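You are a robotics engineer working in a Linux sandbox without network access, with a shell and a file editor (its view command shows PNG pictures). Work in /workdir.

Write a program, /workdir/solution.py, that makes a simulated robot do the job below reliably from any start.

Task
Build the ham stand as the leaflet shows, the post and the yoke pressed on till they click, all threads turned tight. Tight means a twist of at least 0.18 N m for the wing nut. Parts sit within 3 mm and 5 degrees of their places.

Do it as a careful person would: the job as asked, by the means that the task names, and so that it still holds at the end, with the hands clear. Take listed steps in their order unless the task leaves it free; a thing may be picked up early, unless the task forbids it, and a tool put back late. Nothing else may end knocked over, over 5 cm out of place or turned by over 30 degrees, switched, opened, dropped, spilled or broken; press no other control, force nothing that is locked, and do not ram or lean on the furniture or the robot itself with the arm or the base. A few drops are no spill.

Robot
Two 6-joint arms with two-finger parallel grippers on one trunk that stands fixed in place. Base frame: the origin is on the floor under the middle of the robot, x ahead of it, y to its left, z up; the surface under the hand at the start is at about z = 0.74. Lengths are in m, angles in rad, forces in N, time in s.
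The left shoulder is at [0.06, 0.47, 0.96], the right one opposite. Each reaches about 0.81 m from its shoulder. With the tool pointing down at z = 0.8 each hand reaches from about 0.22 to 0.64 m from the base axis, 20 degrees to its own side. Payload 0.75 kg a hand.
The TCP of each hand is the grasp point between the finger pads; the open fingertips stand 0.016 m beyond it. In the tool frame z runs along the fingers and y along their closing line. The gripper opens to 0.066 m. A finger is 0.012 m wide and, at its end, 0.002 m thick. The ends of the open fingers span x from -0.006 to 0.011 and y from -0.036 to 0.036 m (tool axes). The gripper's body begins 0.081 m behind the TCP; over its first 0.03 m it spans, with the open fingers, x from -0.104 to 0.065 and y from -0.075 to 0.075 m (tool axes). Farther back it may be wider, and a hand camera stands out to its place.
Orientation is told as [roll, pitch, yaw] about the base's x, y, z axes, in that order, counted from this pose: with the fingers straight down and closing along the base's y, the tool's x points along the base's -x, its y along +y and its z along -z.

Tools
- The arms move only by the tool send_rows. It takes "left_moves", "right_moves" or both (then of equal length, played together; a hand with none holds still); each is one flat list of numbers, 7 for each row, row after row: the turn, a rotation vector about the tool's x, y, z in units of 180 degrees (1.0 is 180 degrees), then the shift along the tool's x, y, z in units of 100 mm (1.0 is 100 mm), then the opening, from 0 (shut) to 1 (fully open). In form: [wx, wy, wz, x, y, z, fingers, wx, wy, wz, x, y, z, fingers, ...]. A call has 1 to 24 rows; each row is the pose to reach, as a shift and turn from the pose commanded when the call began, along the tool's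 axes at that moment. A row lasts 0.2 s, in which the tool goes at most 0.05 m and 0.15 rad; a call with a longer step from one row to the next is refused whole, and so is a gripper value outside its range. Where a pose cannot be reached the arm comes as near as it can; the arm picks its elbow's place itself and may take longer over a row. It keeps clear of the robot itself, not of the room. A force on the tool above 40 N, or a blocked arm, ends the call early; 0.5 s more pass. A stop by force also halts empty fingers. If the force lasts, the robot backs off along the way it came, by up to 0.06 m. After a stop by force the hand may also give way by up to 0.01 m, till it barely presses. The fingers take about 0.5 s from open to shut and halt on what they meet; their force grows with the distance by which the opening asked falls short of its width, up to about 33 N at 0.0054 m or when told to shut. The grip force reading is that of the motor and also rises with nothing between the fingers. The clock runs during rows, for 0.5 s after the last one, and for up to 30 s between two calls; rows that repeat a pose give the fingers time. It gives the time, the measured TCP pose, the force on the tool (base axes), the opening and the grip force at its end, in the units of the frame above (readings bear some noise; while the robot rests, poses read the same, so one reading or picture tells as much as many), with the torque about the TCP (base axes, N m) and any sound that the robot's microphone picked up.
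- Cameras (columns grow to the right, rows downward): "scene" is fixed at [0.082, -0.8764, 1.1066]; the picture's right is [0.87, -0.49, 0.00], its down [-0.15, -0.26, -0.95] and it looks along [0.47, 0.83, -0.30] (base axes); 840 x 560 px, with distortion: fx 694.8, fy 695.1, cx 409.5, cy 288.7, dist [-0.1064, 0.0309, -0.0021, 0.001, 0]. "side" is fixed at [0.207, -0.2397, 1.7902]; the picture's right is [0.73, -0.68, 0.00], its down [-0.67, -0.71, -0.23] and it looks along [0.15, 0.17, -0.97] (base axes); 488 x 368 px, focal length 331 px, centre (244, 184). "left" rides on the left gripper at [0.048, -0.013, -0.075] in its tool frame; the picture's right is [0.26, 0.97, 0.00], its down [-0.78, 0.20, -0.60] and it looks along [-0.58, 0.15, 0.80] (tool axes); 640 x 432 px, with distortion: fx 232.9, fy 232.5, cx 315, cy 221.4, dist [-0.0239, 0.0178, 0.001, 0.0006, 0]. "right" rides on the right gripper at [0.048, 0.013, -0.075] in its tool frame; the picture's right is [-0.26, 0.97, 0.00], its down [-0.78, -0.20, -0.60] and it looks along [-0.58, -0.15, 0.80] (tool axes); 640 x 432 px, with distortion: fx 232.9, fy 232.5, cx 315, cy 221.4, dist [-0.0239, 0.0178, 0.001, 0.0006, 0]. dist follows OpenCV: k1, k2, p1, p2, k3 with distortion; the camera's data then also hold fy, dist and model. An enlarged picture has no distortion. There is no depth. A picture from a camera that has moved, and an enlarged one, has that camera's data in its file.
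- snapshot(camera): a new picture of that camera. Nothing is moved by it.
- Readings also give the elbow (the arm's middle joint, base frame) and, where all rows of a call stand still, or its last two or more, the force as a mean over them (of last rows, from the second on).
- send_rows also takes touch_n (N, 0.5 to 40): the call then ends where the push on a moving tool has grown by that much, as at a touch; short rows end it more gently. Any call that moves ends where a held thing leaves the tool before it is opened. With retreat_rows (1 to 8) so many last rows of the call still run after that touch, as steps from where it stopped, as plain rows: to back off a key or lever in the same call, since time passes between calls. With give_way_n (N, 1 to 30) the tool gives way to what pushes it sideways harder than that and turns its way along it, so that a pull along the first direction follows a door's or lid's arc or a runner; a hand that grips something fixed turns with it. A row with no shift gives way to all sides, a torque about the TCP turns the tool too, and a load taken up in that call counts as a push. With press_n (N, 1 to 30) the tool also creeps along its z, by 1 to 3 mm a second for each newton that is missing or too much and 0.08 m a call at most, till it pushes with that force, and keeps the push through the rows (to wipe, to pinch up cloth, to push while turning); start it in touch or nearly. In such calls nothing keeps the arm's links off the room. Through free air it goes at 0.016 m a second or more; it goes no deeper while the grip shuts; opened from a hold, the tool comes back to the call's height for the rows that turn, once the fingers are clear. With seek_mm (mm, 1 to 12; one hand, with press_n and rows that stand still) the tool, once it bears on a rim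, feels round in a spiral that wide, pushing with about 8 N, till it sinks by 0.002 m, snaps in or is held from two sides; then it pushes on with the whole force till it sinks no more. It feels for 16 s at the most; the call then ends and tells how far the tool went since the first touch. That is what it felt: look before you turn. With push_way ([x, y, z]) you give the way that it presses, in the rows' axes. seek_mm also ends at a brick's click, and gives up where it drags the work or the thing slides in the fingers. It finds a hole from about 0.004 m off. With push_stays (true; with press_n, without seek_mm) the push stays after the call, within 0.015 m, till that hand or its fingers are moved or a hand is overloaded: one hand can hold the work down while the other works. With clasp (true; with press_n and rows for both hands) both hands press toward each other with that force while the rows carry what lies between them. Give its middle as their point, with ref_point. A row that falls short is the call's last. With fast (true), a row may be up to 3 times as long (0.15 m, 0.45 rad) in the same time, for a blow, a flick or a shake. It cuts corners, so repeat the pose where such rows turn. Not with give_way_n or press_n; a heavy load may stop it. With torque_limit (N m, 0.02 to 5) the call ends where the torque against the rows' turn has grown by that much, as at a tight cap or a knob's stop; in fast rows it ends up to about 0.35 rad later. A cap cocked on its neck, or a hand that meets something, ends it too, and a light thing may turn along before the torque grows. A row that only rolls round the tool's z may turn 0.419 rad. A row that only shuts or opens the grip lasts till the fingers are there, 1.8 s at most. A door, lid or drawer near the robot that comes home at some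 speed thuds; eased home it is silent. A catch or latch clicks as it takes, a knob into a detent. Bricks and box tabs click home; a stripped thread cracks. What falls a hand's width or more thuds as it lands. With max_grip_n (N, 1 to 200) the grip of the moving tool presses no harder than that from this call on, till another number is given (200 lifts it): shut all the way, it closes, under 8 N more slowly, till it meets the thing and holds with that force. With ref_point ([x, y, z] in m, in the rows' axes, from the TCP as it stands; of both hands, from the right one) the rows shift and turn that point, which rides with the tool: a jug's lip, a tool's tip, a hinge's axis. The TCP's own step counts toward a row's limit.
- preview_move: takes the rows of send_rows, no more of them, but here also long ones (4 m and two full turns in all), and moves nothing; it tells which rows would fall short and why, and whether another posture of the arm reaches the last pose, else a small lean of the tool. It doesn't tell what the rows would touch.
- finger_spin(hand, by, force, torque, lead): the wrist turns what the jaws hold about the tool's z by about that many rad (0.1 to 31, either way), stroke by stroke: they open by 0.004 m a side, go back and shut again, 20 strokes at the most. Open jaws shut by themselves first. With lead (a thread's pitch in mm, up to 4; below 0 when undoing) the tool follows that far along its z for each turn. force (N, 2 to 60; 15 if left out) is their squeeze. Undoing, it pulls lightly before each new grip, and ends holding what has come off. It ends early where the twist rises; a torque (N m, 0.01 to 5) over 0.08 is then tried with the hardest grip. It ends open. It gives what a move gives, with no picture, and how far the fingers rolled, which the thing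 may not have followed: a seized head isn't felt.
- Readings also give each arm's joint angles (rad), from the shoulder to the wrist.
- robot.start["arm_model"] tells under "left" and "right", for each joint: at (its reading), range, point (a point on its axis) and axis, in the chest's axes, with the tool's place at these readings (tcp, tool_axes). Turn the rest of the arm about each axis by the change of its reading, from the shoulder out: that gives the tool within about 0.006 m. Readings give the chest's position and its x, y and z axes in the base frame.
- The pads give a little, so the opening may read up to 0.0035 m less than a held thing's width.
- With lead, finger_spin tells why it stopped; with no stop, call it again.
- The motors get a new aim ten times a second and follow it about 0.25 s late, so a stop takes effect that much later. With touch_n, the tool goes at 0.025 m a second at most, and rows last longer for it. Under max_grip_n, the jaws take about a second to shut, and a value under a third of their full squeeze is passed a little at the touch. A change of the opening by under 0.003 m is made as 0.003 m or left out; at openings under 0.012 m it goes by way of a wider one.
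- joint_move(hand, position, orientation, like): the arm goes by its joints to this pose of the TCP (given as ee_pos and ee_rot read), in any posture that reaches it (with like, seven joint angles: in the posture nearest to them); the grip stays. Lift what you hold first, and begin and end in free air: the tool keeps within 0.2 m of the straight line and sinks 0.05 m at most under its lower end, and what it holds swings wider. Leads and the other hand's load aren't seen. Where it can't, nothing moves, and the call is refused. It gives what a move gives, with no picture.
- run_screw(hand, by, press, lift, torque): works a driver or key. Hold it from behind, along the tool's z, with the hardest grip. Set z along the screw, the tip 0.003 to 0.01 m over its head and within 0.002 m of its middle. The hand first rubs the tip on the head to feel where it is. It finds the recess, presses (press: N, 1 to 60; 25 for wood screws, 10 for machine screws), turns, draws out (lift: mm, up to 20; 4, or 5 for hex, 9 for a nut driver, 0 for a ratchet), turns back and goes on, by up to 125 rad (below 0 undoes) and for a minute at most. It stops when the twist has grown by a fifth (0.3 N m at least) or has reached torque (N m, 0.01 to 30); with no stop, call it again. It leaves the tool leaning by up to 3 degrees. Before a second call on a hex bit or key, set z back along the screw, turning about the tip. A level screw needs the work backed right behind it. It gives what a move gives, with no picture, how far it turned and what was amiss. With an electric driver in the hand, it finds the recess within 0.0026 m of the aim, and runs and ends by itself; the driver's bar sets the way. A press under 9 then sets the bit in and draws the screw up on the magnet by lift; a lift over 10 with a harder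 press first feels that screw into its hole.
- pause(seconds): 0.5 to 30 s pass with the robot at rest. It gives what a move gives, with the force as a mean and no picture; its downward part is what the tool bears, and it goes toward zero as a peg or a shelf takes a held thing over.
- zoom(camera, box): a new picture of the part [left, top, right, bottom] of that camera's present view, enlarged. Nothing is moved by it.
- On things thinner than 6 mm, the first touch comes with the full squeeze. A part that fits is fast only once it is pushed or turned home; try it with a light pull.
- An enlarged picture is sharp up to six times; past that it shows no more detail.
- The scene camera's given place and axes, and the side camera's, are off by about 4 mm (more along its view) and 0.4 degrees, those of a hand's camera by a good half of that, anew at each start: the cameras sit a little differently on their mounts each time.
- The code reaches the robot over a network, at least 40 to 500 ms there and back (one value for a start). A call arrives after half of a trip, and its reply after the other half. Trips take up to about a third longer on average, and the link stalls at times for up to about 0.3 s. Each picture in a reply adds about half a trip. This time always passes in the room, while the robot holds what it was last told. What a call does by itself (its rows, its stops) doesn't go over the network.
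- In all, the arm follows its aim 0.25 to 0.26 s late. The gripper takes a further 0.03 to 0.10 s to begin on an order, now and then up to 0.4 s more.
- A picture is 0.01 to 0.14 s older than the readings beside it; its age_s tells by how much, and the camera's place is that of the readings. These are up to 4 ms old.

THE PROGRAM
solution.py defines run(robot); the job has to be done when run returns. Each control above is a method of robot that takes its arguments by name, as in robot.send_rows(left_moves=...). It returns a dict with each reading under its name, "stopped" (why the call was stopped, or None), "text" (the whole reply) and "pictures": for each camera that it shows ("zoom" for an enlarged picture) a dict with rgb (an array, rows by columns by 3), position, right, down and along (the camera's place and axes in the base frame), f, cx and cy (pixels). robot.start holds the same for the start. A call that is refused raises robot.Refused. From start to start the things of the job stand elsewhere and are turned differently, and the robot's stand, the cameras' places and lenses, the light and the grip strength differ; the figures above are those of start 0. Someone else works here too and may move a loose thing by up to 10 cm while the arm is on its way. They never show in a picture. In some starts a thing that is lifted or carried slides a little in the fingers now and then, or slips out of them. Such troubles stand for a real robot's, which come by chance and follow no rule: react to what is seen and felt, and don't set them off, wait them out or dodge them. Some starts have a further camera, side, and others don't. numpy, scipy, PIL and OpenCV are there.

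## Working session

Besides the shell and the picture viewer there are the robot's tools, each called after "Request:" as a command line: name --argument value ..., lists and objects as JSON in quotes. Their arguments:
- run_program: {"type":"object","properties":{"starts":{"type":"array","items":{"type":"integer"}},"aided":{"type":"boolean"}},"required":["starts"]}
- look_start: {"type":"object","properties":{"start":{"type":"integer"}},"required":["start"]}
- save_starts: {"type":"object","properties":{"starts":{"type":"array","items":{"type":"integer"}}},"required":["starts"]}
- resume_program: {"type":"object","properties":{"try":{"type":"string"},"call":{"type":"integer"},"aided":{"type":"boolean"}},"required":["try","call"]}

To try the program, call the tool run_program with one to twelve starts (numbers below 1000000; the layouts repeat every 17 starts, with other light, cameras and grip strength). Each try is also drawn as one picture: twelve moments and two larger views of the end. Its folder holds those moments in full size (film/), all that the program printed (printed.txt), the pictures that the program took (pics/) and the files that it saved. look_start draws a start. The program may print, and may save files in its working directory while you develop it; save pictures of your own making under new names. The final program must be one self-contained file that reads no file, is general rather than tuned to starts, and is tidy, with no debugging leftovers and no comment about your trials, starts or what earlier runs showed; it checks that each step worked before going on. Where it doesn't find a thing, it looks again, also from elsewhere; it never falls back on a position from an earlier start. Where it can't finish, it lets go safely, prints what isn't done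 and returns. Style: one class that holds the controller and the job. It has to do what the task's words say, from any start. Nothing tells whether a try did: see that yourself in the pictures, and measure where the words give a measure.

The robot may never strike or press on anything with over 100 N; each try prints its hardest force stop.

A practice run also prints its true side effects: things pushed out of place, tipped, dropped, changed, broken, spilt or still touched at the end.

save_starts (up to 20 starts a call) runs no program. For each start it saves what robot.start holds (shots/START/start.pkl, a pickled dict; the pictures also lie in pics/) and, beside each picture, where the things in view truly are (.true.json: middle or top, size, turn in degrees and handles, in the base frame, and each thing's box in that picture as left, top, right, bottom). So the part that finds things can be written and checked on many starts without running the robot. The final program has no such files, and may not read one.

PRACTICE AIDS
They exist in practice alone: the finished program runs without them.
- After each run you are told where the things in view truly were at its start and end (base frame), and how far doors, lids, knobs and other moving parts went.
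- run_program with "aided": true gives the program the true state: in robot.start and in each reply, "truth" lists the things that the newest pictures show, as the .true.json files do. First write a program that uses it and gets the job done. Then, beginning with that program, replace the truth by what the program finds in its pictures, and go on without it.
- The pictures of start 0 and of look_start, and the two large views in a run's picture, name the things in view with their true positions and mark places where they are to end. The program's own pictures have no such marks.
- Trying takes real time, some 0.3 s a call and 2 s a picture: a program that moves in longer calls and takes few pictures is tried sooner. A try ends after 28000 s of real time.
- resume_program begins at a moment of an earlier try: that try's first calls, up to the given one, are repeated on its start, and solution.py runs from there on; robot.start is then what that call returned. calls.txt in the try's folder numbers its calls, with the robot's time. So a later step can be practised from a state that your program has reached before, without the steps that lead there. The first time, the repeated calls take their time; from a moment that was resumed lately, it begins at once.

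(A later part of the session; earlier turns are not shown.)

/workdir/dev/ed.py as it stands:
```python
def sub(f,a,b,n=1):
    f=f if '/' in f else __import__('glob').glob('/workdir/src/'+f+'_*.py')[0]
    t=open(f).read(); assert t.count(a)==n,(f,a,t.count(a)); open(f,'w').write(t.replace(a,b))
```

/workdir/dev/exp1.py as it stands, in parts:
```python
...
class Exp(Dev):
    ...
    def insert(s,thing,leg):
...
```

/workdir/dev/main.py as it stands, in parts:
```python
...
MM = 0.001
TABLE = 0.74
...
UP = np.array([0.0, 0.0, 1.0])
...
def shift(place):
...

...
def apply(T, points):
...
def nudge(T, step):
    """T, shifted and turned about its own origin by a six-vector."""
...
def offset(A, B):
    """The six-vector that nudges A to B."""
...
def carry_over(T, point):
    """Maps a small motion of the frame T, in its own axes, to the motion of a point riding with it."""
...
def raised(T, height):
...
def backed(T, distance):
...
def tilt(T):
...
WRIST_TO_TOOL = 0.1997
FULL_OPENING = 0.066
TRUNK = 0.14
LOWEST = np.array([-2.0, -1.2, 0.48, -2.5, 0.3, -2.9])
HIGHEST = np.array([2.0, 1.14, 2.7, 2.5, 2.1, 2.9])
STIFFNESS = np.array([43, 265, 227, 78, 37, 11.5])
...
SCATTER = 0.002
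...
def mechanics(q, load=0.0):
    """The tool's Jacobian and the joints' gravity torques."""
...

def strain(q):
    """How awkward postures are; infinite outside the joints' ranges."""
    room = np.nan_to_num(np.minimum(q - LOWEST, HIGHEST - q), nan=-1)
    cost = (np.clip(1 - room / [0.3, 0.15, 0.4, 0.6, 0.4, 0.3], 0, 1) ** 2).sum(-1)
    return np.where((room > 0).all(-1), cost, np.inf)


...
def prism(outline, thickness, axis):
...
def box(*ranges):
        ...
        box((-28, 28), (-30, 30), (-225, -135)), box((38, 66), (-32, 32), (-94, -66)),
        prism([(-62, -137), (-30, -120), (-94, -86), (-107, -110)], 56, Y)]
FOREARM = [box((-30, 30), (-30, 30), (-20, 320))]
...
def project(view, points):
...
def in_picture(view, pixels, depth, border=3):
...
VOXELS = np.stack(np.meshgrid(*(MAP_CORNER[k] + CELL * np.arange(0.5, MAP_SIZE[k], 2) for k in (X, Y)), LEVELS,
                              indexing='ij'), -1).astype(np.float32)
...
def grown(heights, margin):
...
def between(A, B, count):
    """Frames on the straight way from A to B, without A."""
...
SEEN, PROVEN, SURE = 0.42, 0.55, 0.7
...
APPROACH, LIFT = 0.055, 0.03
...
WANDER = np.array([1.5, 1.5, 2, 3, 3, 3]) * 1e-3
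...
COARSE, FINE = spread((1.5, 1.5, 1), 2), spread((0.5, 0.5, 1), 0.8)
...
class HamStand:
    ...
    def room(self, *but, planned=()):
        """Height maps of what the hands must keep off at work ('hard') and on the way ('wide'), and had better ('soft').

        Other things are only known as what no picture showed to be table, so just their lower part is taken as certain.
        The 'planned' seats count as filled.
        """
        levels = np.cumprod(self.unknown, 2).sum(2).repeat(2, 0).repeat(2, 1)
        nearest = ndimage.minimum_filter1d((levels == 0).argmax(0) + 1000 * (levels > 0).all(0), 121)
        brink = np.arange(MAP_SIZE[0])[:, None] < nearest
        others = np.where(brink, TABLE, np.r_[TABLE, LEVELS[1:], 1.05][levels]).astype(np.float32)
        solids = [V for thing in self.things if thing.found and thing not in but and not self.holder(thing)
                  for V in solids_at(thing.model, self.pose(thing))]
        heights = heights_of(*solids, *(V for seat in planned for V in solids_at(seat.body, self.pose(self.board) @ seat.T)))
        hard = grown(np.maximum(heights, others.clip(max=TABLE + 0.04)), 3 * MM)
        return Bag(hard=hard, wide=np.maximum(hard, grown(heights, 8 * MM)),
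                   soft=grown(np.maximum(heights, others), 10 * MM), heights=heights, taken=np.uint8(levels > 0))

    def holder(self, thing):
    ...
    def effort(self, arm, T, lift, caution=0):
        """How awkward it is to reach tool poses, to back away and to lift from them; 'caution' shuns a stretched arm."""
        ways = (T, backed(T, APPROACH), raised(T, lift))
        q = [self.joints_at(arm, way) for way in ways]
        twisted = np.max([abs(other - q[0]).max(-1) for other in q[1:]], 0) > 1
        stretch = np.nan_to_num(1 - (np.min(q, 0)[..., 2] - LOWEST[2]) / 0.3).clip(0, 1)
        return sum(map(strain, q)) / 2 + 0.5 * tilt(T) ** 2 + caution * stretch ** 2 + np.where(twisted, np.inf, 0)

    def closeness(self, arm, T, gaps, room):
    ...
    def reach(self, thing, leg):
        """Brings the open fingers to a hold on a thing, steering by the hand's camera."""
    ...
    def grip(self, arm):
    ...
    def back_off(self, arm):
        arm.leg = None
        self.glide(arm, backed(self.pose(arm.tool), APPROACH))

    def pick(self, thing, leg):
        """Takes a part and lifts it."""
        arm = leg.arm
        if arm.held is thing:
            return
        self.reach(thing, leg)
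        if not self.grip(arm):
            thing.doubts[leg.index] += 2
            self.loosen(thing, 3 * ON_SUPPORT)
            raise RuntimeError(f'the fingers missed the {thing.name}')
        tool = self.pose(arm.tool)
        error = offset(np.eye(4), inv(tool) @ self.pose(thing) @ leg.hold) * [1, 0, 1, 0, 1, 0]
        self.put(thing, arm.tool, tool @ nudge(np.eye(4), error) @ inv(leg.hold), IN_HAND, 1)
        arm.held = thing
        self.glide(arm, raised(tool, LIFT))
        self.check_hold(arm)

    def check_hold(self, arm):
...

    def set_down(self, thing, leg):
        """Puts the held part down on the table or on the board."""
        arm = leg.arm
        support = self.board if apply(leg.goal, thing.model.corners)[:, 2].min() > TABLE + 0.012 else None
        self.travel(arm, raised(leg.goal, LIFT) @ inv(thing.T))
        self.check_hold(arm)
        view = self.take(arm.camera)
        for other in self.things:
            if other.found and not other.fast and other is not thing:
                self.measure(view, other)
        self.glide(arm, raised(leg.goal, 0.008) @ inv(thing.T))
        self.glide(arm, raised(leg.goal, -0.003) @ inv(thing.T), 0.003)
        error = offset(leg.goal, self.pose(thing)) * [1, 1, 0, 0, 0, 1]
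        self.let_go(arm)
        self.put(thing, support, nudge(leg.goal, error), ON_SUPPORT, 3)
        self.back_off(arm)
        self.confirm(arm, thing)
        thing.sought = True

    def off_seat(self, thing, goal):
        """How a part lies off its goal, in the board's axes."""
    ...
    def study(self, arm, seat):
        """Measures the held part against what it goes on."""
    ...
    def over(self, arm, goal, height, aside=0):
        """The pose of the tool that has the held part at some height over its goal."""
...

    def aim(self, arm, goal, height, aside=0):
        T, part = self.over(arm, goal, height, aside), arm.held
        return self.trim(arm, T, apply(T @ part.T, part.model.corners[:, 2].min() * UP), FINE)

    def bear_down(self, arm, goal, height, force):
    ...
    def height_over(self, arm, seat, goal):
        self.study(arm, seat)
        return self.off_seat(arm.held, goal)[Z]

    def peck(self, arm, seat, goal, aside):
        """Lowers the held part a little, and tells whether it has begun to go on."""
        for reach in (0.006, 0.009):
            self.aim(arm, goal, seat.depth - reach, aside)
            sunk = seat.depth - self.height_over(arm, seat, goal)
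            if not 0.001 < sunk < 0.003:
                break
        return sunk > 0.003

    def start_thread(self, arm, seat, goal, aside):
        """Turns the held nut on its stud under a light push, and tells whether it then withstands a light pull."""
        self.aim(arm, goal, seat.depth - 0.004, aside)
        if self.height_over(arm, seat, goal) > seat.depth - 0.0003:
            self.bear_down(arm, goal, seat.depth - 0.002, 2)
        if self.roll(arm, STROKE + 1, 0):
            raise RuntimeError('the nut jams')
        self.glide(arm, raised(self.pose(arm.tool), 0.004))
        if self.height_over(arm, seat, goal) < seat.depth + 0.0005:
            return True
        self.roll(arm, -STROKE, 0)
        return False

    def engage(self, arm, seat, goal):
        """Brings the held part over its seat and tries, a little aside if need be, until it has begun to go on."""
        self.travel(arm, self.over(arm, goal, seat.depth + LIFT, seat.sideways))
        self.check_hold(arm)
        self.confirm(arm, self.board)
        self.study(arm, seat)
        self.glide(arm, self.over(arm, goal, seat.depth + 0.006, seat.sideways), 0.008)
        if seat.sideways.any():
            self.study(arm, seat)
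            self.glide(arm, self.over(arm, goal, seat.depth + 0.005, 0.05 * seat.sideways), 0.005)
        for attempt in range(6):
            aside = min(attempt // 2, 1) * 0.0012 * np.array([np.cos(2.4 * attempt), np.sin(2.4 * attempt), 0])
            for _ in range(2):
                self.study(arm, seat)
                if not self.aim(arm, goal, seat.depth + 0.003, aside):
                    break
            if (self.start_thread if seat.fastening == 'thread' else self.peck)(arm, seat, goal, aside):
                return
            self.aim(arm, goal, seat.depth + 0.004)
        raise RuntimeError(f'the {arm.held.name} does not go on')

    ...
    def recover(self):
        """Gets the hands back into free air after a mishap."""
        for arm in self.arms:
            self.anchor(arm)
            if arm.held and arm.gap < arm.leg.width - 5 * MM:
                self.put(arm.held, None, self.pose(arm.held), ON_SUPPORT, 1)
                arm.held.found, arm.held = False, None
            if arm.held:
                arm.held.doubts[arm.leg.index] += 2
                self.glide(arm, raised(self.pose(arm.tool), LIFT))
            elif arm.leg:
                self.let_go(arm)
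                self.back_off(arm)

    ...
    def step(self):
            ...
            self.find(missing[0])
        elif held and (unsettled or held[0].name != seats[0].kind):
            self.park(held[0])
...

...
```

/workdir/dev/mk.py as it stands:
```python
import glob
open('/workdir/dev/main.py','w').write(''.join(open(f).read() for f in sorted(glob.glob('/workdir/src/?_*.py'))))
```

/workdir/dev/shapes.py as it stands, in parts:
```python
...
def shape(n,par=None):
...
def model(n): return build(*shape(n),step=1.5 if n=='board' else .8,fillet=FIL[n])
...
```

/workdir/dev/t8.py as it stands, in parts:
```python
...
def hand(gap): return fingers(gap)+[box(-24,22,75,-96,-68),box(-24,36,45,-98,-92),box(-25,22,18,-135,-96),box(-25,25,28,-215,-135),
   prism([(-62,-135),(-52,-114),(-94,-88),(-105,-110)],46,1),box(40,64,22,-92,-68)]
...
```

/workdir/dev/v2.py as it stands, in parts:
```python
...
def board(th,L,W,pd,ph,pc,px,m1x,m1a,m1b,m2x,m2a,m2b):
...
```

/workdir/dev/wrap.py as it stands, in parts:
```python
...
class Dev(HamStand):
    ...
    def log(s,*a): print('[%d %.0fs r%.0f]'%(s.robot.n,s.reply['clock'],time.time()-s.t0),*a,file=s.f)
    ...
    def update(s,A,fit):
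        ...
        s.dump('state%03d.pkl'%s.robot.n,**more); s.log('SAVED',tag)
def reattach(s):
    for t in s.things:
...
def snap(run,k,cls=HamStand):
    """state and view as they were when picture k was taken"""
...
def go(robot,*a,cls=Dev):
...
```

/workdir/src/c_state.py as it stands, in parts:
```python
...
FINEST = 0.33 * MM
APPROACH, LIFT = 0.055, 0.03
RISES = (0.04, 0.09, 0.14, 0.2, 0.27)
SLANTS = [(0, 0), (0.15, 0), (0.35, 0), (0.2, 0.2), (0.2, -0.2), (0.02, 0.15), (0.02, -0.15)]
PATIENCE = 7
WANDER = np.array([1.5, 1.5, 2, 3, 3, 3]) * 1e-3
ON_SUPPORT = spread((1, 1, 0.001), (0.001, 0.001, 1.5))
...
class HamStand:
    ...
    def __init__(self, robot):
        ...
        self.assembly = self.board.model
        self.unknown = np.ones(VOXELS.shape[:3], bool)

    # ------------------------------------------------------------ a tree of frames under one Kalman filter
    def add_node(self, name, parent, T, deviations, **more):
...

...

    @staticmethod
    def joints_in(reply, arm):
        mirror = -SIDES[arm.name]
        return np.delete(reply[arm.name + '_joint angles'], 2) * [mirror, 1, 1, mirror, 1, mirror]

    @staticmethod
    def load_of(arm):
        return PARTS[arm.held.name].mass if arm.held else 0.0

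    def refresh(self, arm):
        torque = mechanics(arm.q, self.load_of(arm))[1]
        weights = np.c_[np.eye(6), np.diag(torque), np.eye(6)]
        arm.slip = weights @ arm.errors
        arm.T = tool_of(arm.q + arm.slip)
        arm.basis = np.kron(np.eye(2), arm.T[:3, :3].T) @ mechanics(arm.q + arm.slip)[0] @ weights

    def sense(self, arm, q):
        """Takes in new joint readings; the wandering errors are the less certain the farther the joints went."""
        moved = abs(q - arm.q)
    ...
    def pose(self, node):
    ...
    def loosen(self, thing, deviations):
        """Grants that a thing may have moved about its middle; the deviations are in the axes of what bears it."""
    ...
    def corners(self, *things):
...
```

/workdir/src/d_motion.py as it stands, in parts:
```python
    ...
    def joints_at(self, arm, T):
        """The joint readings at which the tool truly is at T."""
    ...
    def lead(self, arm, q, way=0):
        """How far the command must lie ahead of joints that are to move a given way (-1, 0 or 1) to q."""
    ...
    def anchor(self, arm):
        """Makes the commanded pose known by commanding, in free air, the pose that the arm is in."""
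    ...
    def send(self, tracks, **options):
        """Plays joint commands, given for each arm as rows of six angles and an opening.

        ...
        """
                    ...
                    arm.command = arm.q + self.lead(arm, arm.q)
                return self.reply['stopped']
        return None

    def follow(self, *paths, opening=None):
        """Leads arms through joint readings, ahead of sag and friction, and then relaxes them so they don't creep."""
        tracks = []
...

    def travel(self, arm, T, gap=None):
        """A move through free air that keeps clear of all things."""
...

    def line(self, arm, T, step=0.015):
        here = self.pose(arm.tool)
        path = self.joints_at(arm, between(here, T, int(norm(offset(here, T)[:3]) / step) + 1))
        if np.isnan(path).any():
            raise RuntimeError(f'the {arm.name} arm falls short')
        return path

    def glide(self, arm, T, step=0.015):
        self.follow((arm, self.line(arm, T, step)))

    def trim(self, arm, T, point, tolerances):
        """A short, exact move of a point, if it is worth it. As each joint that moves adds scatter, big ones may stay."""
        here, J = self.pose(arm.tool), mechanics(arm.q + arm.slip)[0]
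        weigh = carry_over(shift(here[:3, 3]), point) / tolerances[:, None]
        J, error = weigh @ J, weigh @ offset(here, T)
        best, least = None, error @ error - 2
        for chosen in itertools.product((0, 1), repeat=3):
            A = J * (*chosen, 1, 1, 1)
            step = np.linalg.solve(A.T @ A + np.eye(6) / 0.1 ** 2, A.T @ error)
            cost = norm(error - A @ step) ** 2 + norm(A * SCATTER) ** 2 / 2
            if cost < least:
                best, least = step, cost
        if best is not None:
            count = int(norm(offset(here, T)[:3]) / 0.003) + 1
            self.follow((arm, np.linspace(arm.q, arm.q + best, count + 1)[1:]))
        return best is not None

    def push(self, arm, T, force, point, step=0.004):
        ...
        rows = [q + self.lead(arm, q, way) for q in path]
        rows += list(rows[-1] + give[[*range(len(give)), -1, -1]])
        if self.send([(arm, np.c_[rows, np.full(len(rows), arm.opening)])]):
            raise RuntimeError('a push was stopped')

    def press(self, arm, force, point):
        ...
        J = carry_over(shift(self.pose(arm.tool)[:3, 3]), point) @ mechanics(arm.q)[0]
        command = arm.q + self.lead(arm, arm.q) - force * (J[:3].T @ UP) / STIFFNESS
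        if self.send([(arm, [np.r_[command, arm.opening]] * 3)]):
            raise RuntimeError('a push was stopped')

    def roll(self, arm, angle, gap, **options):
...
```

```bash
cd /workdir; cp -r src src_030; cat > /tmp/e1.py <<'E'
import sys; sys.path.insert(0,'/workdir/dev')
from ed import sub
# --- motion
sub('d','''                return self.reply['stopped']
        return None
''','''                return self.reply['stopped']
            for arm, _ in tracks if 'out of reach' in self.reply['text'] else ():
                self.anchor(arm)
        return None
''')
sub('d','''    def line(self, arm, T, step=0.015):
        here = self.pose(arm.tool)
        path = self.joints_at(arm, between(here, T, int(norm(offset(here, T)[:3]) / step) + 1))
        if np.isnan(path).any():
            raise RuntimeError(f'the {arm.name} arm falls short')
        return path

    def glide(self, arm, T, step=0.015):
        self.follow((arm, self.line(arm, T, step)))

    def trim(self, arm, T, point, tolerances):
        """A short, exact move of a point, if it is worth it. As each joint that moves adds scatter, big ones may stay."""
        here, J = self.pose(arm.tool), mechanics(arm.q + arm.slip)[0]
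        weigh = carry_over(shift(here[:3, 3]), point) / tolerances[:, None]
        J, error = weigh @ J, weigh @ offset(here, T)
        best, least = None, error @ error - 2
        for chosen in itertools.product((0, 1), repeat=3):
            A = J * (*chosen, 1, 1, 1)
            step = np.linalg.solve(A.T @ A + np.eye(6) / 0.1 ** 2, A.T @ error)
            cost = norm(error - A @ step) ** 2 + norm(A * SCATTER) ** 2 / 2
            if cost < least:
                best, least = step, cost
        if best is not None:
            count = int(norm(offset(here, T)[:3]) / 0.003) + 1
            self.follow((arm, np.linspace(arm.q, arm.q + best, count + 1)[1:]))
        return best is not None
''','''    def line(self, arm, T, step=0.015, whole=True):
        """Joint readings on the straight way to a pose; unless the 'whole' way is needed, as far as the arm gets."""
        here = self.pose(arm.tool)
        path = self.joints_at(arm, between(here, T, int(norm(offset(here, T)[:3]) / step) + 1))
        smooth = abs(np.diff(path, axis=0, prepend=[arm.q])).max(1) < 1.2
        sound = np.logical_and.accumulate(smooth & (path[:, 4] > LEAST_BEND))
        if whole and not sound.all():
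            raise RuntimeError(f'the {arm.name} arm falls short')
        return path[sound] if sound[0] else arm.q[None]

    def glide(self, arm, T, step=0.015, whole=True):
        self.follow((arm, self.line(arm, T, step, whole)))

    def lift(self, arm, height):
        self.glide(arm, raised(self.pose(arm.tool), height), whole=False)

    def leverage(self, arm, T, point, tolerances):
        """How the joints move a point that rides with the tool, and how far it is from where T has it, in tolerances."""
        here = self.pose(arm.tool)
        weigh = carry_over(shift(here[:3, 3]), point) / tolerances[:, None]
        return weigh @ mechanics(arm.q + arm.slip)[0], weigh @ offset(here, T)

    def trim(self, arm, T, point, tolerances):
        """A short, exact move of a point, if it is worth it. As each joint that moves adds scatter, big ones may stay."""
        J, error = self.leverage(arm, T, point, tolerances)
        best, least = None, error @ error - 2
        for chosen in itertools.product((0, 1), repeat=3):
            A = J * (*chosen, 1, 1, 1)
            step = damped_inverse(A) @ error
            cost = norm(error - A @ step) ** 2 + norm(A * SCATTER) ** 2 / 2
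            if cost < least and arm.q[4] + step[4] > LEAST_BEND:
                best, least = step, cost
        if best is not None:
            count = int(norm(offset(self.pose(arm.tool), T)[:3]) / 0.003) + 1
            self.follow((arm, np.linspace(arm.q, arm.q + best, count + 1)[1:]))
        return best is not None

    def circle_down(self, arm, T, point):
        """Lowers a point by shoulder and wrist while the wrist makes it circle, so that chamfers can guide it."""
        J, error = self.leverage(arm, T, point, FINE)
        path = np.linspace(arm.q, arm.q + damped_inverse(J * (0, 1, 0, 1, 1, 1)) @ error, 21)
        left = np.arange(len(path))[::-1, None]
        circles = CIRCLING * np.minimum(1, left / 4) * np.c_[np.cos(left * np.pi / 2.5), np.sin(left * np.pi / 2.5)]
        sways = circles / FINE[:2] @ damped_inverse(J * (0, 0, 0, 1, 1, 1))[:, :2].T
        way = np.sign(path[-1] - arm.q) * (0, 1, 0, 0, 0, 0)
        rows = [q + self.lead(arm, q, way) + sway for q, sway in zip(path, sways)]
        self.play(arm, rows + rows[-1:] * 2 + [path[-1] + self.lead(arm, path[-1])])
''')
sub('d','''        rows += list(rows[-1] + give[[*range(len(give)), -1, -1]])
        if self.send([(arm, np.c_[rows, np.full(len(rows), arm.opening)])]):
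            raise RuntimeError('a push was stopped')
''','''        self.play(arm, rows + list(rows[-1] + give[[*range(len(give)), -1, -1]]))
''')
sub('d','''        command = arm.q + self.lead(arm, arm.q) - force * (J[:3].T @ UP) / STIFFNESS
        if self.send([(arm, [np.r_[command, arm.opening]] * 3)]):
            raise RuntimeError('a push was stopped')
''','''        self.play(arm, [arm.q + self.lead(arm, arm.q) - force * (J[:3].T @ UP) / STIFFNESS] * 3)
''')
sub('d','''    def follow(self, *paths''','''    def play(self, arm, commands):
        stopped = self.send([(arm, np.c_[commands, np.full(len(commands), arm.opening)])])
        if stopped:
            raise RuntimeError(f'a push was stopped: {stopped}')

    def follow(self, *paths''')
sub('a','''def strain(q):''','''def damped_inverse(J):
    return np.linalg.solve(J.T @ J + np.eye(6) / 0.1 ** 2, J.T)


def strain(q):''')
sub('a','''TRUNK = 0.14
''','''TRUNK = 0.14
LEAST_BEND = 0.12
''')
sub('a','''prism([(-62, -137), (-30, -120), (-94, -86), (-107, -110)], 56, Y)]''','''prism([(-62, -150), (-30, -120), (-94, -81), (-122, -112), (-100, -135)], 76, Y)]''')
sub('c','''APPROACH, LIFT = 0.055, 0.03
''','''APPROACH, LIFT, CIRCLING = 0.055, 0.03, 0.002
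''')
# --- handling
sub('f','''        self.glide(arm, backed(self.pose(arm.tool), APPROACH))
''','''        self.glide(arm, backed(self.pose(arm.tool), APPROACH), whole=False)
''')
sub('f','''        self.glide(arm, raised(tool, LIFT))
''','''        self.lift(arm, LIFT)
''')
sub('f','''        self.glide(arm, raised(self.pose(arm.tool), 0.004))
''','''        self.lift(arm, 0.004)
''')
sub('g','''                self.glide(arm, raised(self.pose(arm.tool), LIFT))
''','''                self.lift(arm, LIFT)
''')
sub('f','''    def aim(self, arm, goal, height, aside=0):
        T, part = self.over(arm, goal, height, aside), arm.held
        return self.trim(arm, T, apply(T @ part.T, part.model.corners[:, 2].min() * UP), FINE)
''','''    def foot(self, part):
        return apply(self.pose(part), part.model.corners[:, 2].min() * UP)

    def aim(self, arm, goal, height, aside=0):
        return self.trim(arm, self.over(arm, goal, height, aside), self.foot(arm.held), FINE)
''')
sub('f','''        for reach in (0.006, 0.009):
            self.aim(arm, goal, seat.depth - reach, aside)
            sunk = seat.depth - self.height_over(arm, seat, goal)
            if not 0.001 < sunk < 0.003:
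                break
        return sunk > 0.003
''','''        for reach in (0.0045, 0.007):
            self.circle_down(arm, self.over(arm, goal, seat.depth - reach, aside), self.foot(arm.held))
            sunk = seat.depth - self.height_over(arm, seat, goal)
            lean = np.degrees(norm(self.off_seat(arm.held, goal)[3:5]))
            if lean > 5 or not 0.001 < sunk < 0.003:
                break
        return sunk > 0.003 and lean < 12
''')
sub('f','''        self.aim(arm, goal, seat.depth - 0.004, aside)
        if self.height_over''','''        self.circle_down(arm, self.over(arm, goal, seat.depth - 0.003, aside), self.foot(arm.held))
        if self.height_over''')
sub('f','''                self.study(arm, seat)
                if not self.aim(arm, goal, seat.depth + 0.003, aside):
                    break
''','''                self.study(arm, seat)
                if self.is_askew(arm):
                    raise RuntimeError(f'the {arm.held.name} has turned in the fingers')
                if not self.aim(arm, goal, seat.depth + 0.003, aside):
                    break
''')
sub('f','''            self.aim(arm, goal, seat.depth + 0.004)
        raise''','''            self.lift(arm, seat.depth + 0.005 - self.off_seat(arm.held, goal)[Z])
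        raise''')
sub('f','''    def set_down(self, thing, leg):
        """Puts the held part down on the table or on the board."""
        arm = leg.arm
        support = self.board if apply(leg.goal, thing.model.corners)[:, 2].min() > TABLE + 0.012 else None
        self.travel(arm, raised(leg.goal, LIFT) @ inv(thing.T))
        self.check_hold(arm)
''','''    @staticmethod
    def is_askew(arm):
        return norm(offset(inv(arm.leg.hold), arm.held.T)[3:]) > ASKEW

    def setting(self, thing, leg, height):
        """The tool's pose for setting a part down; one that has turned far in the fingers is levelled in part only."""
        twist = offset(leg.goal @ inv(thing.T), leg.goal @ leg.hold)[3:]
        T = nudge(leg.goal, np.r_[0, 0, 0, twist * (1 - ASKEW / max(norm(twist), ASKEW))])
        lowest, level = (apply(pose, thing.model.corners)[:, 2].min() for pose in (T, leg.goal))
        return raised(T, height + level - lowest) @ inv(thing.T)

    def set_down(self, thing, leg):
        """Puts the held part down on the table or on the board."""
        arm = leg.arm
        support = self.board if apply(leg.goal, thing.model.corners)[:, 2].min() > TABLE + 0.012 else None
        self.travel(arm, self.setting(thing, leg, LIFT))
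        self.check_hold(arm)
''')
sub('f','''        self.glide(arm, raised(leg.goal, 0.008) @ inv(thing.T))
        self.glide(arm, raised(leg.goal, -0.003) @ inv(thing.T), 0.003)
''','''        self.glide(arm, self.setting(thing, leg, 0.008))
        self.glide(arm, self.setting(thing, leg, -0.003), 0.003)
''')
sub('c','''PATIENCE = 7
''','''ASKEW = np.radians(18)
PATIENCE = 7
''')
sub('g','''        elif held and (unsettled or held[0].name != seats[0].kind):''','''        elif held and (unsettled or held[0].name != seats[0].kind or self.is_askew(self.holder(held[0]))):''')
sub('g','''arm.held.doubts[arm.leg.index] += 2''','''arm.held.doubts[arm.leg.index] += 3''')
# --- planning
sub('e','''        return sum(map(strain, q)) / 2 + 0.5 * tilt(T) ** 2 + caution * stretch ** 2 + np.where(twisted, np.inf, 0)
''','''        near_trunk = norm(backed(ways[1], WRIST_TO_TOOL)[..., :2, 3], axis=-1) < TRUNK + 0.07
        cost = sum(map(strain, q)) / 2 + 0.5 * tilt(T) ** 2 + caution * stretch ** 2
        return np.where(twisted | near_trunk, np.inf, cost)
''')
sub('e','''grown(heights, 8 * MM)),''','''grown(heights, self.berth)),''')
sub('c','''        self.unknown = np.ones(VOXELS.shape[:3], bool)
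''','''        self.unknown, self.berth = np.ones(VOXELS.shape[:3], bool), BERTH
''')
sub('c','''APPROACH, LIFT, CIRCLING = 0.055, 0.03, 0.002
''','''APPROACH, LIFT, BERTH, CIRCLING = 0.055, 0.03, 0.008, 0.002
''')
E
python3 /tmp/e1.py && python3 dev/mk.py; sed -n '/def travel/,/def line/p' src/d_motion.py
```

```text
    def travel(self, arm, T, gap=None):
        """A move through free air that keeps clear of all things."""
        carried = apply(arm.held.T, PARTS[arm.held.name].skin) if arm.held else None
        path = self.way(arm, self.pose(arm.tool), T, gap or arm.gap, self.room(), carried)
        if path is None:
            raise RuntimeError(f'the {arm.name} arm finds no free way')
        self.follow((arm, path), opening=gap and gap / FULL_OPENING)

    def line(self, arm, T, step=0.015, whole=True):
```

```bash
cd /workdir; cat > /tmp/e2.py <<'E'
import sys; sys.path.insert(0,'/workdir/dev')
from ed import sub
sub('f','''        self.reach(thing, leg)
        if not self.grip(arm):
            thing.doubts[leg.index] += 2
            self.loosen(thing, 3 * ON_SUPPORT)
            raise RuntimeError(f'the fingers missed the {thing.name}')
''','''        thing.doubts[leg.index] += 2
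        self.reach(thing, leg)
        if not self.grip(arm):
            self.loosen(thing, 3 * ON_SUPPORT)
            raise RuntimeError(f'the fingers missed the {thing.name}')
        thing.doubts[leg.index] -= 2
''')
sub('g','''                shaken = False
                if self.step():
                    print('The ham stand is built.')
                    return
''','''                shaken = False
                if self.step():
                    print('The ham stand is built.')
                    return
                self.berth = BERTH
''')
sub('g','''                shaken = True
''','''                shaken, self.berth = True, self.berth + 0.006 if 'force' in str(trouble) else BERTH
''')
sub('c','''        if fit and fit.score > SEEN:
            self.update(A, fit)
            view.T = self.pose(view.camera)
        return fit.score if fit and (fit.score > SEEN or fit.count > 40) else None
''','''        vague = thing is self.board and np.trace(covariance[:3, :3]) > (9 * MM) ** 2
        if not fit or fit.score < (SURE if vague else SEEN):
            return 0 if fit and fit.count > 40 else None
        self.update(A, fit)
        view.T = self.pose(view.camera)
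        return fit.score
''')
sub('c','''        The board is fitted together with all that is mounted on it, and never to the edges of a held part.
''','''        The board is fitted together with all that is mounted on it, and never to the edges of a held part. As its long
        edges also fit at wrong places, it has to fit well while its place is vague.
''')
sub('c','''        deviations = np.r_[np.radians([1.2, 1.2, 1.2, 3.5, 1.2, 3.5]), np.radians([0, 0.15, 0.3, 0.4, 0.4, 0]), WANDER]
        arm = self.add_node(name, base, np.eye(4), deviations, shoulder''','''        arm = self.add_node(name, base, np.eye(4), ARM_ERRORS, shoulder''')
sub('c','''ON_SUPPORT = spread''','''ARM_ERRORS = np.r_[np.radians([1.2, 1.2, 1.2, 3.5, 1.2, 3.5]), np.radians([0, 0.15, 0.3, 0.4, 0.4, 0]), WANDER]
ON_SUPPORT = spread''')
sub('f','''            thing.found = False
            raise RuntimeError(f'the {thing.name} is not where it was')''','''            thing.found = False
            self.P[arm.at, arm.at] += np.diag(ARM_ERRORS ** 2) * (0.2 if thing is self.board else 0.02)
            raise RuntimeError(f'the {thing.name} is not where it was')''')
sub('f','''        """Measures a thing from the hand; one that doesn't show there counts as lost, unless it is on its seat."""''',
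'''        """Measures a thing from the hand. If it doesn't show there, it is lost or the arm is not where it seems to be."""''')
sub('c','''            if fit and fit.score > PROVEN:
                on_board''','''            rivals = [other.score for other, guess in fits if other and norm(offset(guess, T)[3:]) > 1]
            if fit and fit.score > PROVEN and not (thing is self.board and fit.score < max(rivals, default=0) + 0.04):
                on_board''')
sub('a','''    green = (tone[..., 1] < -0.04) & (tone[..., 2] > 0.06) & (tone[..., 0] > 3.5)
    light, red, yellow = np.moveaxis(tone - (np.median(tone[green], 0) if green.any() else 0), 2, 0)
''','''    pixels, depth = project(view, box(np.linspace(0.3, 0.66, 25), np.linspace(-0.6, 0.6, 80), (TABLE,)))
    samples = tone[tuple(np.int32(pixels[in_picture(view, pixels, depth)]).T[::-1])]
    samples = np.r_[samples[(samples[:, 0] > 3.5) & (samples[:, 1] < 0)], [TABLE_TONE]]
    green = samples[:, 2] - samples[:, 1]
    light, red, yellow = np.moveaxis(tone - np.median(samples[green > np.percentile(green, 90) - 0.12], 0), 2, 0)
''')
sub('a','''TABLE = 0.74
''','''TABLE, TABLE_TONE = 0.74, (5.0, -0.24, 0.18)
''')
E
python3 /tmp/e2.py && python3 dev/mk.py; cd dev; cat > t_d.py <<'E'
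from wrap import *
import re
def old(view):
    logs = np.log(cv2.GaussianBlur(view.rgb.astype(np.float32), (0, 0), 0.7) + 4)
    tone = np.dstack([logs.mean(2), logs[..., 0] - logs[..., 1], logs[..., 1] - logs[..., 2]])
    green = (tone[..., 1] < -0.04) & (tone[..., 2] > 0.06) & (tone[..., 0] > 3.5)
    o=np.median(tone[green], 0)
    pixels, depth = project(view, box(np.linspace(0.3, 0.66, 25), np.linspace(-0.6, 0.6, 80), (TABLE,)))
    samples = tone[tuple(np.int32(pixels[in_picture(view, pixels, depth)]).T[::-1])]
    samples = np.r_[samples[(samples[:, 0] > 3.5) & (samples[:, 1] < 0)], [TABLE_TONE]]
    green = samples[:, 2] - samples[:, 1]
    return o,np.median(samples[green > np.percentile(green, 90) - 0.12], 0),len(samples)
N=[]
for d in sorted(glob.glob('/workdir/runs/030_*')+glob.glob('/workdir/runs/028_*')):
    ks=sorted({int(k) for k in re.findall(r'blobs v(\d+)',open(d+'/log.txt').read())})[:14]
    for k in ks:
        s,v=snap(os.path.basename(d),k); o,n,c=old(v); N.append(n)
        if abs(o-n)[1:].max()>.03 or abs(o-n)[0]>.2 or c<100: print(d[-3:],k,v.camera.name,o,n,c)
print(len(N),np.percentile(N,[0,5,50,95,100],axis=0))
E
python3 t_d.py
```

```text
123 251 right [ 4.7  -0.16  0.2 ] [ 4.74 -0.16  0.2 ] 74
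126 394 right [ 4.69 -0.2   0.21] [ 4.9  -0.19  0.19] 1098
129 4 scene [ 4.8  -0.13  0.12] [ 4.8  -0.35  0.12] 1233
129 40 scene [ 4.8  -0.13  0.12] [ 4.8  -0.35  0.12] 1234
130 311 right [ 4.6  -0.18  0.25] [ 4.82 -0.16  0.25] 778
142 93 right [ 4.64 -0.17  0.22] [ 4.61 -0.16  0.22] 96
201 [[ 4.46 -0.35  0.12]
 [ 4.6  -0.22  0.18]
 [ 4.78 -0.16  0.22]
 [ 5.   -0.1   0.26]
 [ 5.32 -0.07  0.29]]
```

```bash
cd /workdir; python3 - <<'E'
import sys; sys.path.insert(0,'/workdir/dev')
from ed import sub
sub('a','(samples[:, 1] < 0)]','(samples[:, 1] < 0.05)]')
sub('a','(5.0, -0.24, 0.18)','(4.8, -0.16, 0.22)')
E
python3 dev/mk.py; cat dev/w5.py; head -5 /tmp/dry2.txt | cut -c1-250; nproc
```

```text
import os; os.environ['OMP_NUM_THREADS']=os.environ['OPENBLAS_NUM_THREADS']='1'
from dry import *
from multiprocessing import Pool
RUNS={int(d[-3:])%17:d.split('/')[-1] for d in sorted(glob.glob('/workdir/runs/02[78]_start*')) if '129' not in d}
def base(n): return load(RUNS[n]) if n in RUNS else fake(n)
def job(a):
    n,seed,sh,when=a; s=base(n)
    try: ok,tr=dry(s,seed,sh,when)
    except Exception: ok,tr=False,traceback.format_exc()
    if not ok:
        pickle.dump((s.first,plot(s)),open('/tmp/fail_%d_%d.pkl'%(n,seed),'wb')); Dev.dump(s,'/tmp/failstate_%d_%d.pkl'%(n,seed))
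    return a,ok,tr
if __name__=='__main__':
    jobs=eval(sys.argv[1])
    for a,ok,tr in Pool(2).imap(job,jobs): print(a,'ok' if ok else 'FAIL',tr.replace('nutL nutR* tightR','N').replace('ringL* cradleL*','RC'),flush=True)
import 0.9283638000488281 {'ring': 10, 'cradle': 36, 'post': 85, 'brace': 165, 'yoke': 66, 'bar': 68, 'nut': 47} [240, 59]
(9, 126, 0.04, 4) ok postR braceL slide ringL* MOVED cradleL cradleR* postR postR* braceL braceL* yokeR* barR barL* nutL* tightL nutL* tightL | 73s room 0.03
(0, 200, 0.0, 1) ok MOVED nutL slide RC postR* braceR braceR* yokeR* barR* N N | 58s room 0.00
(1, 201, 0.0, 8) ok postR yokeR slide ringL* cradleL cradleL* postR postR* MOVED braceL braceR* yokeR* barR barR* N N | 80s room 0.06
(2, 202, 0.0, 2) ok ringL MOVED postR braceL yokeR slide RC postR* braceL braceL* yokeR* barR* N N | 84s room 0.06
2
```

```bash
cd /workdir/dev; python3 w5.py "[(n,300+n,0.0,n%9) for n in range(17)]" > /tmp/dry3.txt 2>&1 & sleep 575; cut -c1-190 /tmp/dry3.txt
```

```text
import 0.6515419483184814 {'ring': 10, 'cradle': 36, 'post': 85, 'brace': 165, 'yoke': 66, 'bar': 68, 'nut': 47} [240, 59]
multiprocessing.pool.RemoteTraceback: 
"""
Traceback (most recent call last):
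  File "/workdir/dev/w5.py", line 11, in job
    pickle.dump((s.first,plot(s)),open('/tmp/fail_%d_%d.pkl'%(n,seed),'wb')); Dev.dump(s,'/tmp/failstate_%d_%d.pkl'%(n,seed))
                 ^^^^^^^
AttributeError: 'Dry' object has no attribute 'first'. Did you mean: 'worst'?
"""

The above exception was the direct cause of the following exception:

Traceback (most recent call last):
  File "/workdir/dev/w5.py", line 15, in <module>
    for a,ok,tr in Pool(2).imap(job,jobs): print(a,'ok' if ok else 'FAIL',tr.replace('nutL nutR* tightR','N').replace('ringL* cradleL*','RC'),flush=True)
                   ~~~~~~~~~~~~^^^^^^^^^^
AttributeError: 'Dry' object has no attribute 'first'
```

```bash
cd /workdir/dev; sed -i 's/^def reattach(s):$/def reattach(s):\n    s.__dict__.setdefault("berth",BERTH)/' wrap.py; grep -n 'def load' -A6 dry.py | head -20; timeout 570 python3 w5.py "[(n,300+n,0.0,n%9) for n in range(14)]" 2>&1 | cut -c1-190
```

```text
38:def load(run,k=None):
39-    d=glob.glob(f'/workdir/runs/{run}*')[0]; f=f'{d}/state{k:03d}.pkl' if k else sorted(glob.glob(d+'/state*.pkl'))[0]
40-    s=HamStand.__new__(HamStand); s.__dict__.update(undump(f)); reattach(s); return s
41-def dry(s,seed,shuffle,when=None):
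42-    s.__class__=Dry; s.trace=[]; s.worst=9; s.rng=rng=np.random.default_rng(seed); s.n=0; s.when=when; t0=time.time(); bad=0
43-    if shuffle:
44-        s.board.T=shift(np.r_[rng.uniform(-.02,.01),rng.uniform(-.03,.03),0])@s.board.T@turn(Z,rng.uniform(-.06,.06))
import 1.605865240097046 {'ring': 10, 'cradle': 36, 'post': 85, 'brace': 165, 'yoke': 66, 'bar': 68, 'nut': 47} [240, 59]
(0, 300, 0.0, 0) ok postR nutL slide RC postR postR* braceR braceR* yokeR* barR* N N | 78s room 0.09
(1, 301, 0.0, 1) ok MOVED postR yokeR slide ringL* cradleL cradleL* postR* braceL braceR* yokeR* barR barR* N N | 82s room 0.04
(2, 302, 0.0, 2) ok postL slide MOVED RC braceL postL postR* braceL braceR braceR* yokeR* barR* N N | 103s room 0.08
(3, 303, 0.0, 3) ok postR braceL MOVED yokeR slide RC postR postR* braceL braceL braceR* yokeL yokeR* barR* N N | 94s room 0.03
(4, 304, 0.0, 4) ok postR braceL slide ringL* MOVED cradleL* postR* braceL braceL braceL* yokeR yokeR* barR* N N | 84s room 0.06
(5, 305, 0.0, 5) ok postR braceL slide RC MOVED postR postR* braceL braceL* yokeR* barR* N N | 102s room 0.00
(6, 306, 0.0, 6) ok slide postR braceL yokeR barR slide ringL* MOVED cradleL* postR* braceL braceL braceR* yokeR* barR* nutL nutR nutR* tightR nutL nutR nutR* tightR | 104s room 0.05
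(7, 307, 0.0, 7) ok cradleL postR braceL slide RC postR* MOVED braceL braceL braceL braceR* yokeR* barR* N N | 80s room 0.02
(8, 308, 0.0, 8) ok postL braceL yokeR slide RC postL postR* MOVED braceL braceL braceR* yokeR* barR barR* N N | 113s room 0.02
(9, 309, 0.0, 0) ok postL braceL slide ringL* cradleL cradleR* postL* braceL braceL* yokeR* barR barL* nutL* tightL nutL* tightL | 67s room 0.05
(10, 310, 0.0, 1) ok MOVED postR braceL yokeR slide RC postR* braceL braceL* yokeR* barR* N N | 82s room 0.04
(11, 311, 0.0, 2) ok postL MOVED braceL slide RC postL* braceL braceL* yokeR* barR* N N | 71s room 0.04
```

```bash
cd /workdir; cat > solution.py <<'E'
import sys; sys.path.insert(0,'/workdir/dev')
import wrap
def run(robot): wrap.go(robot)
E
```

```text
(no output)
```

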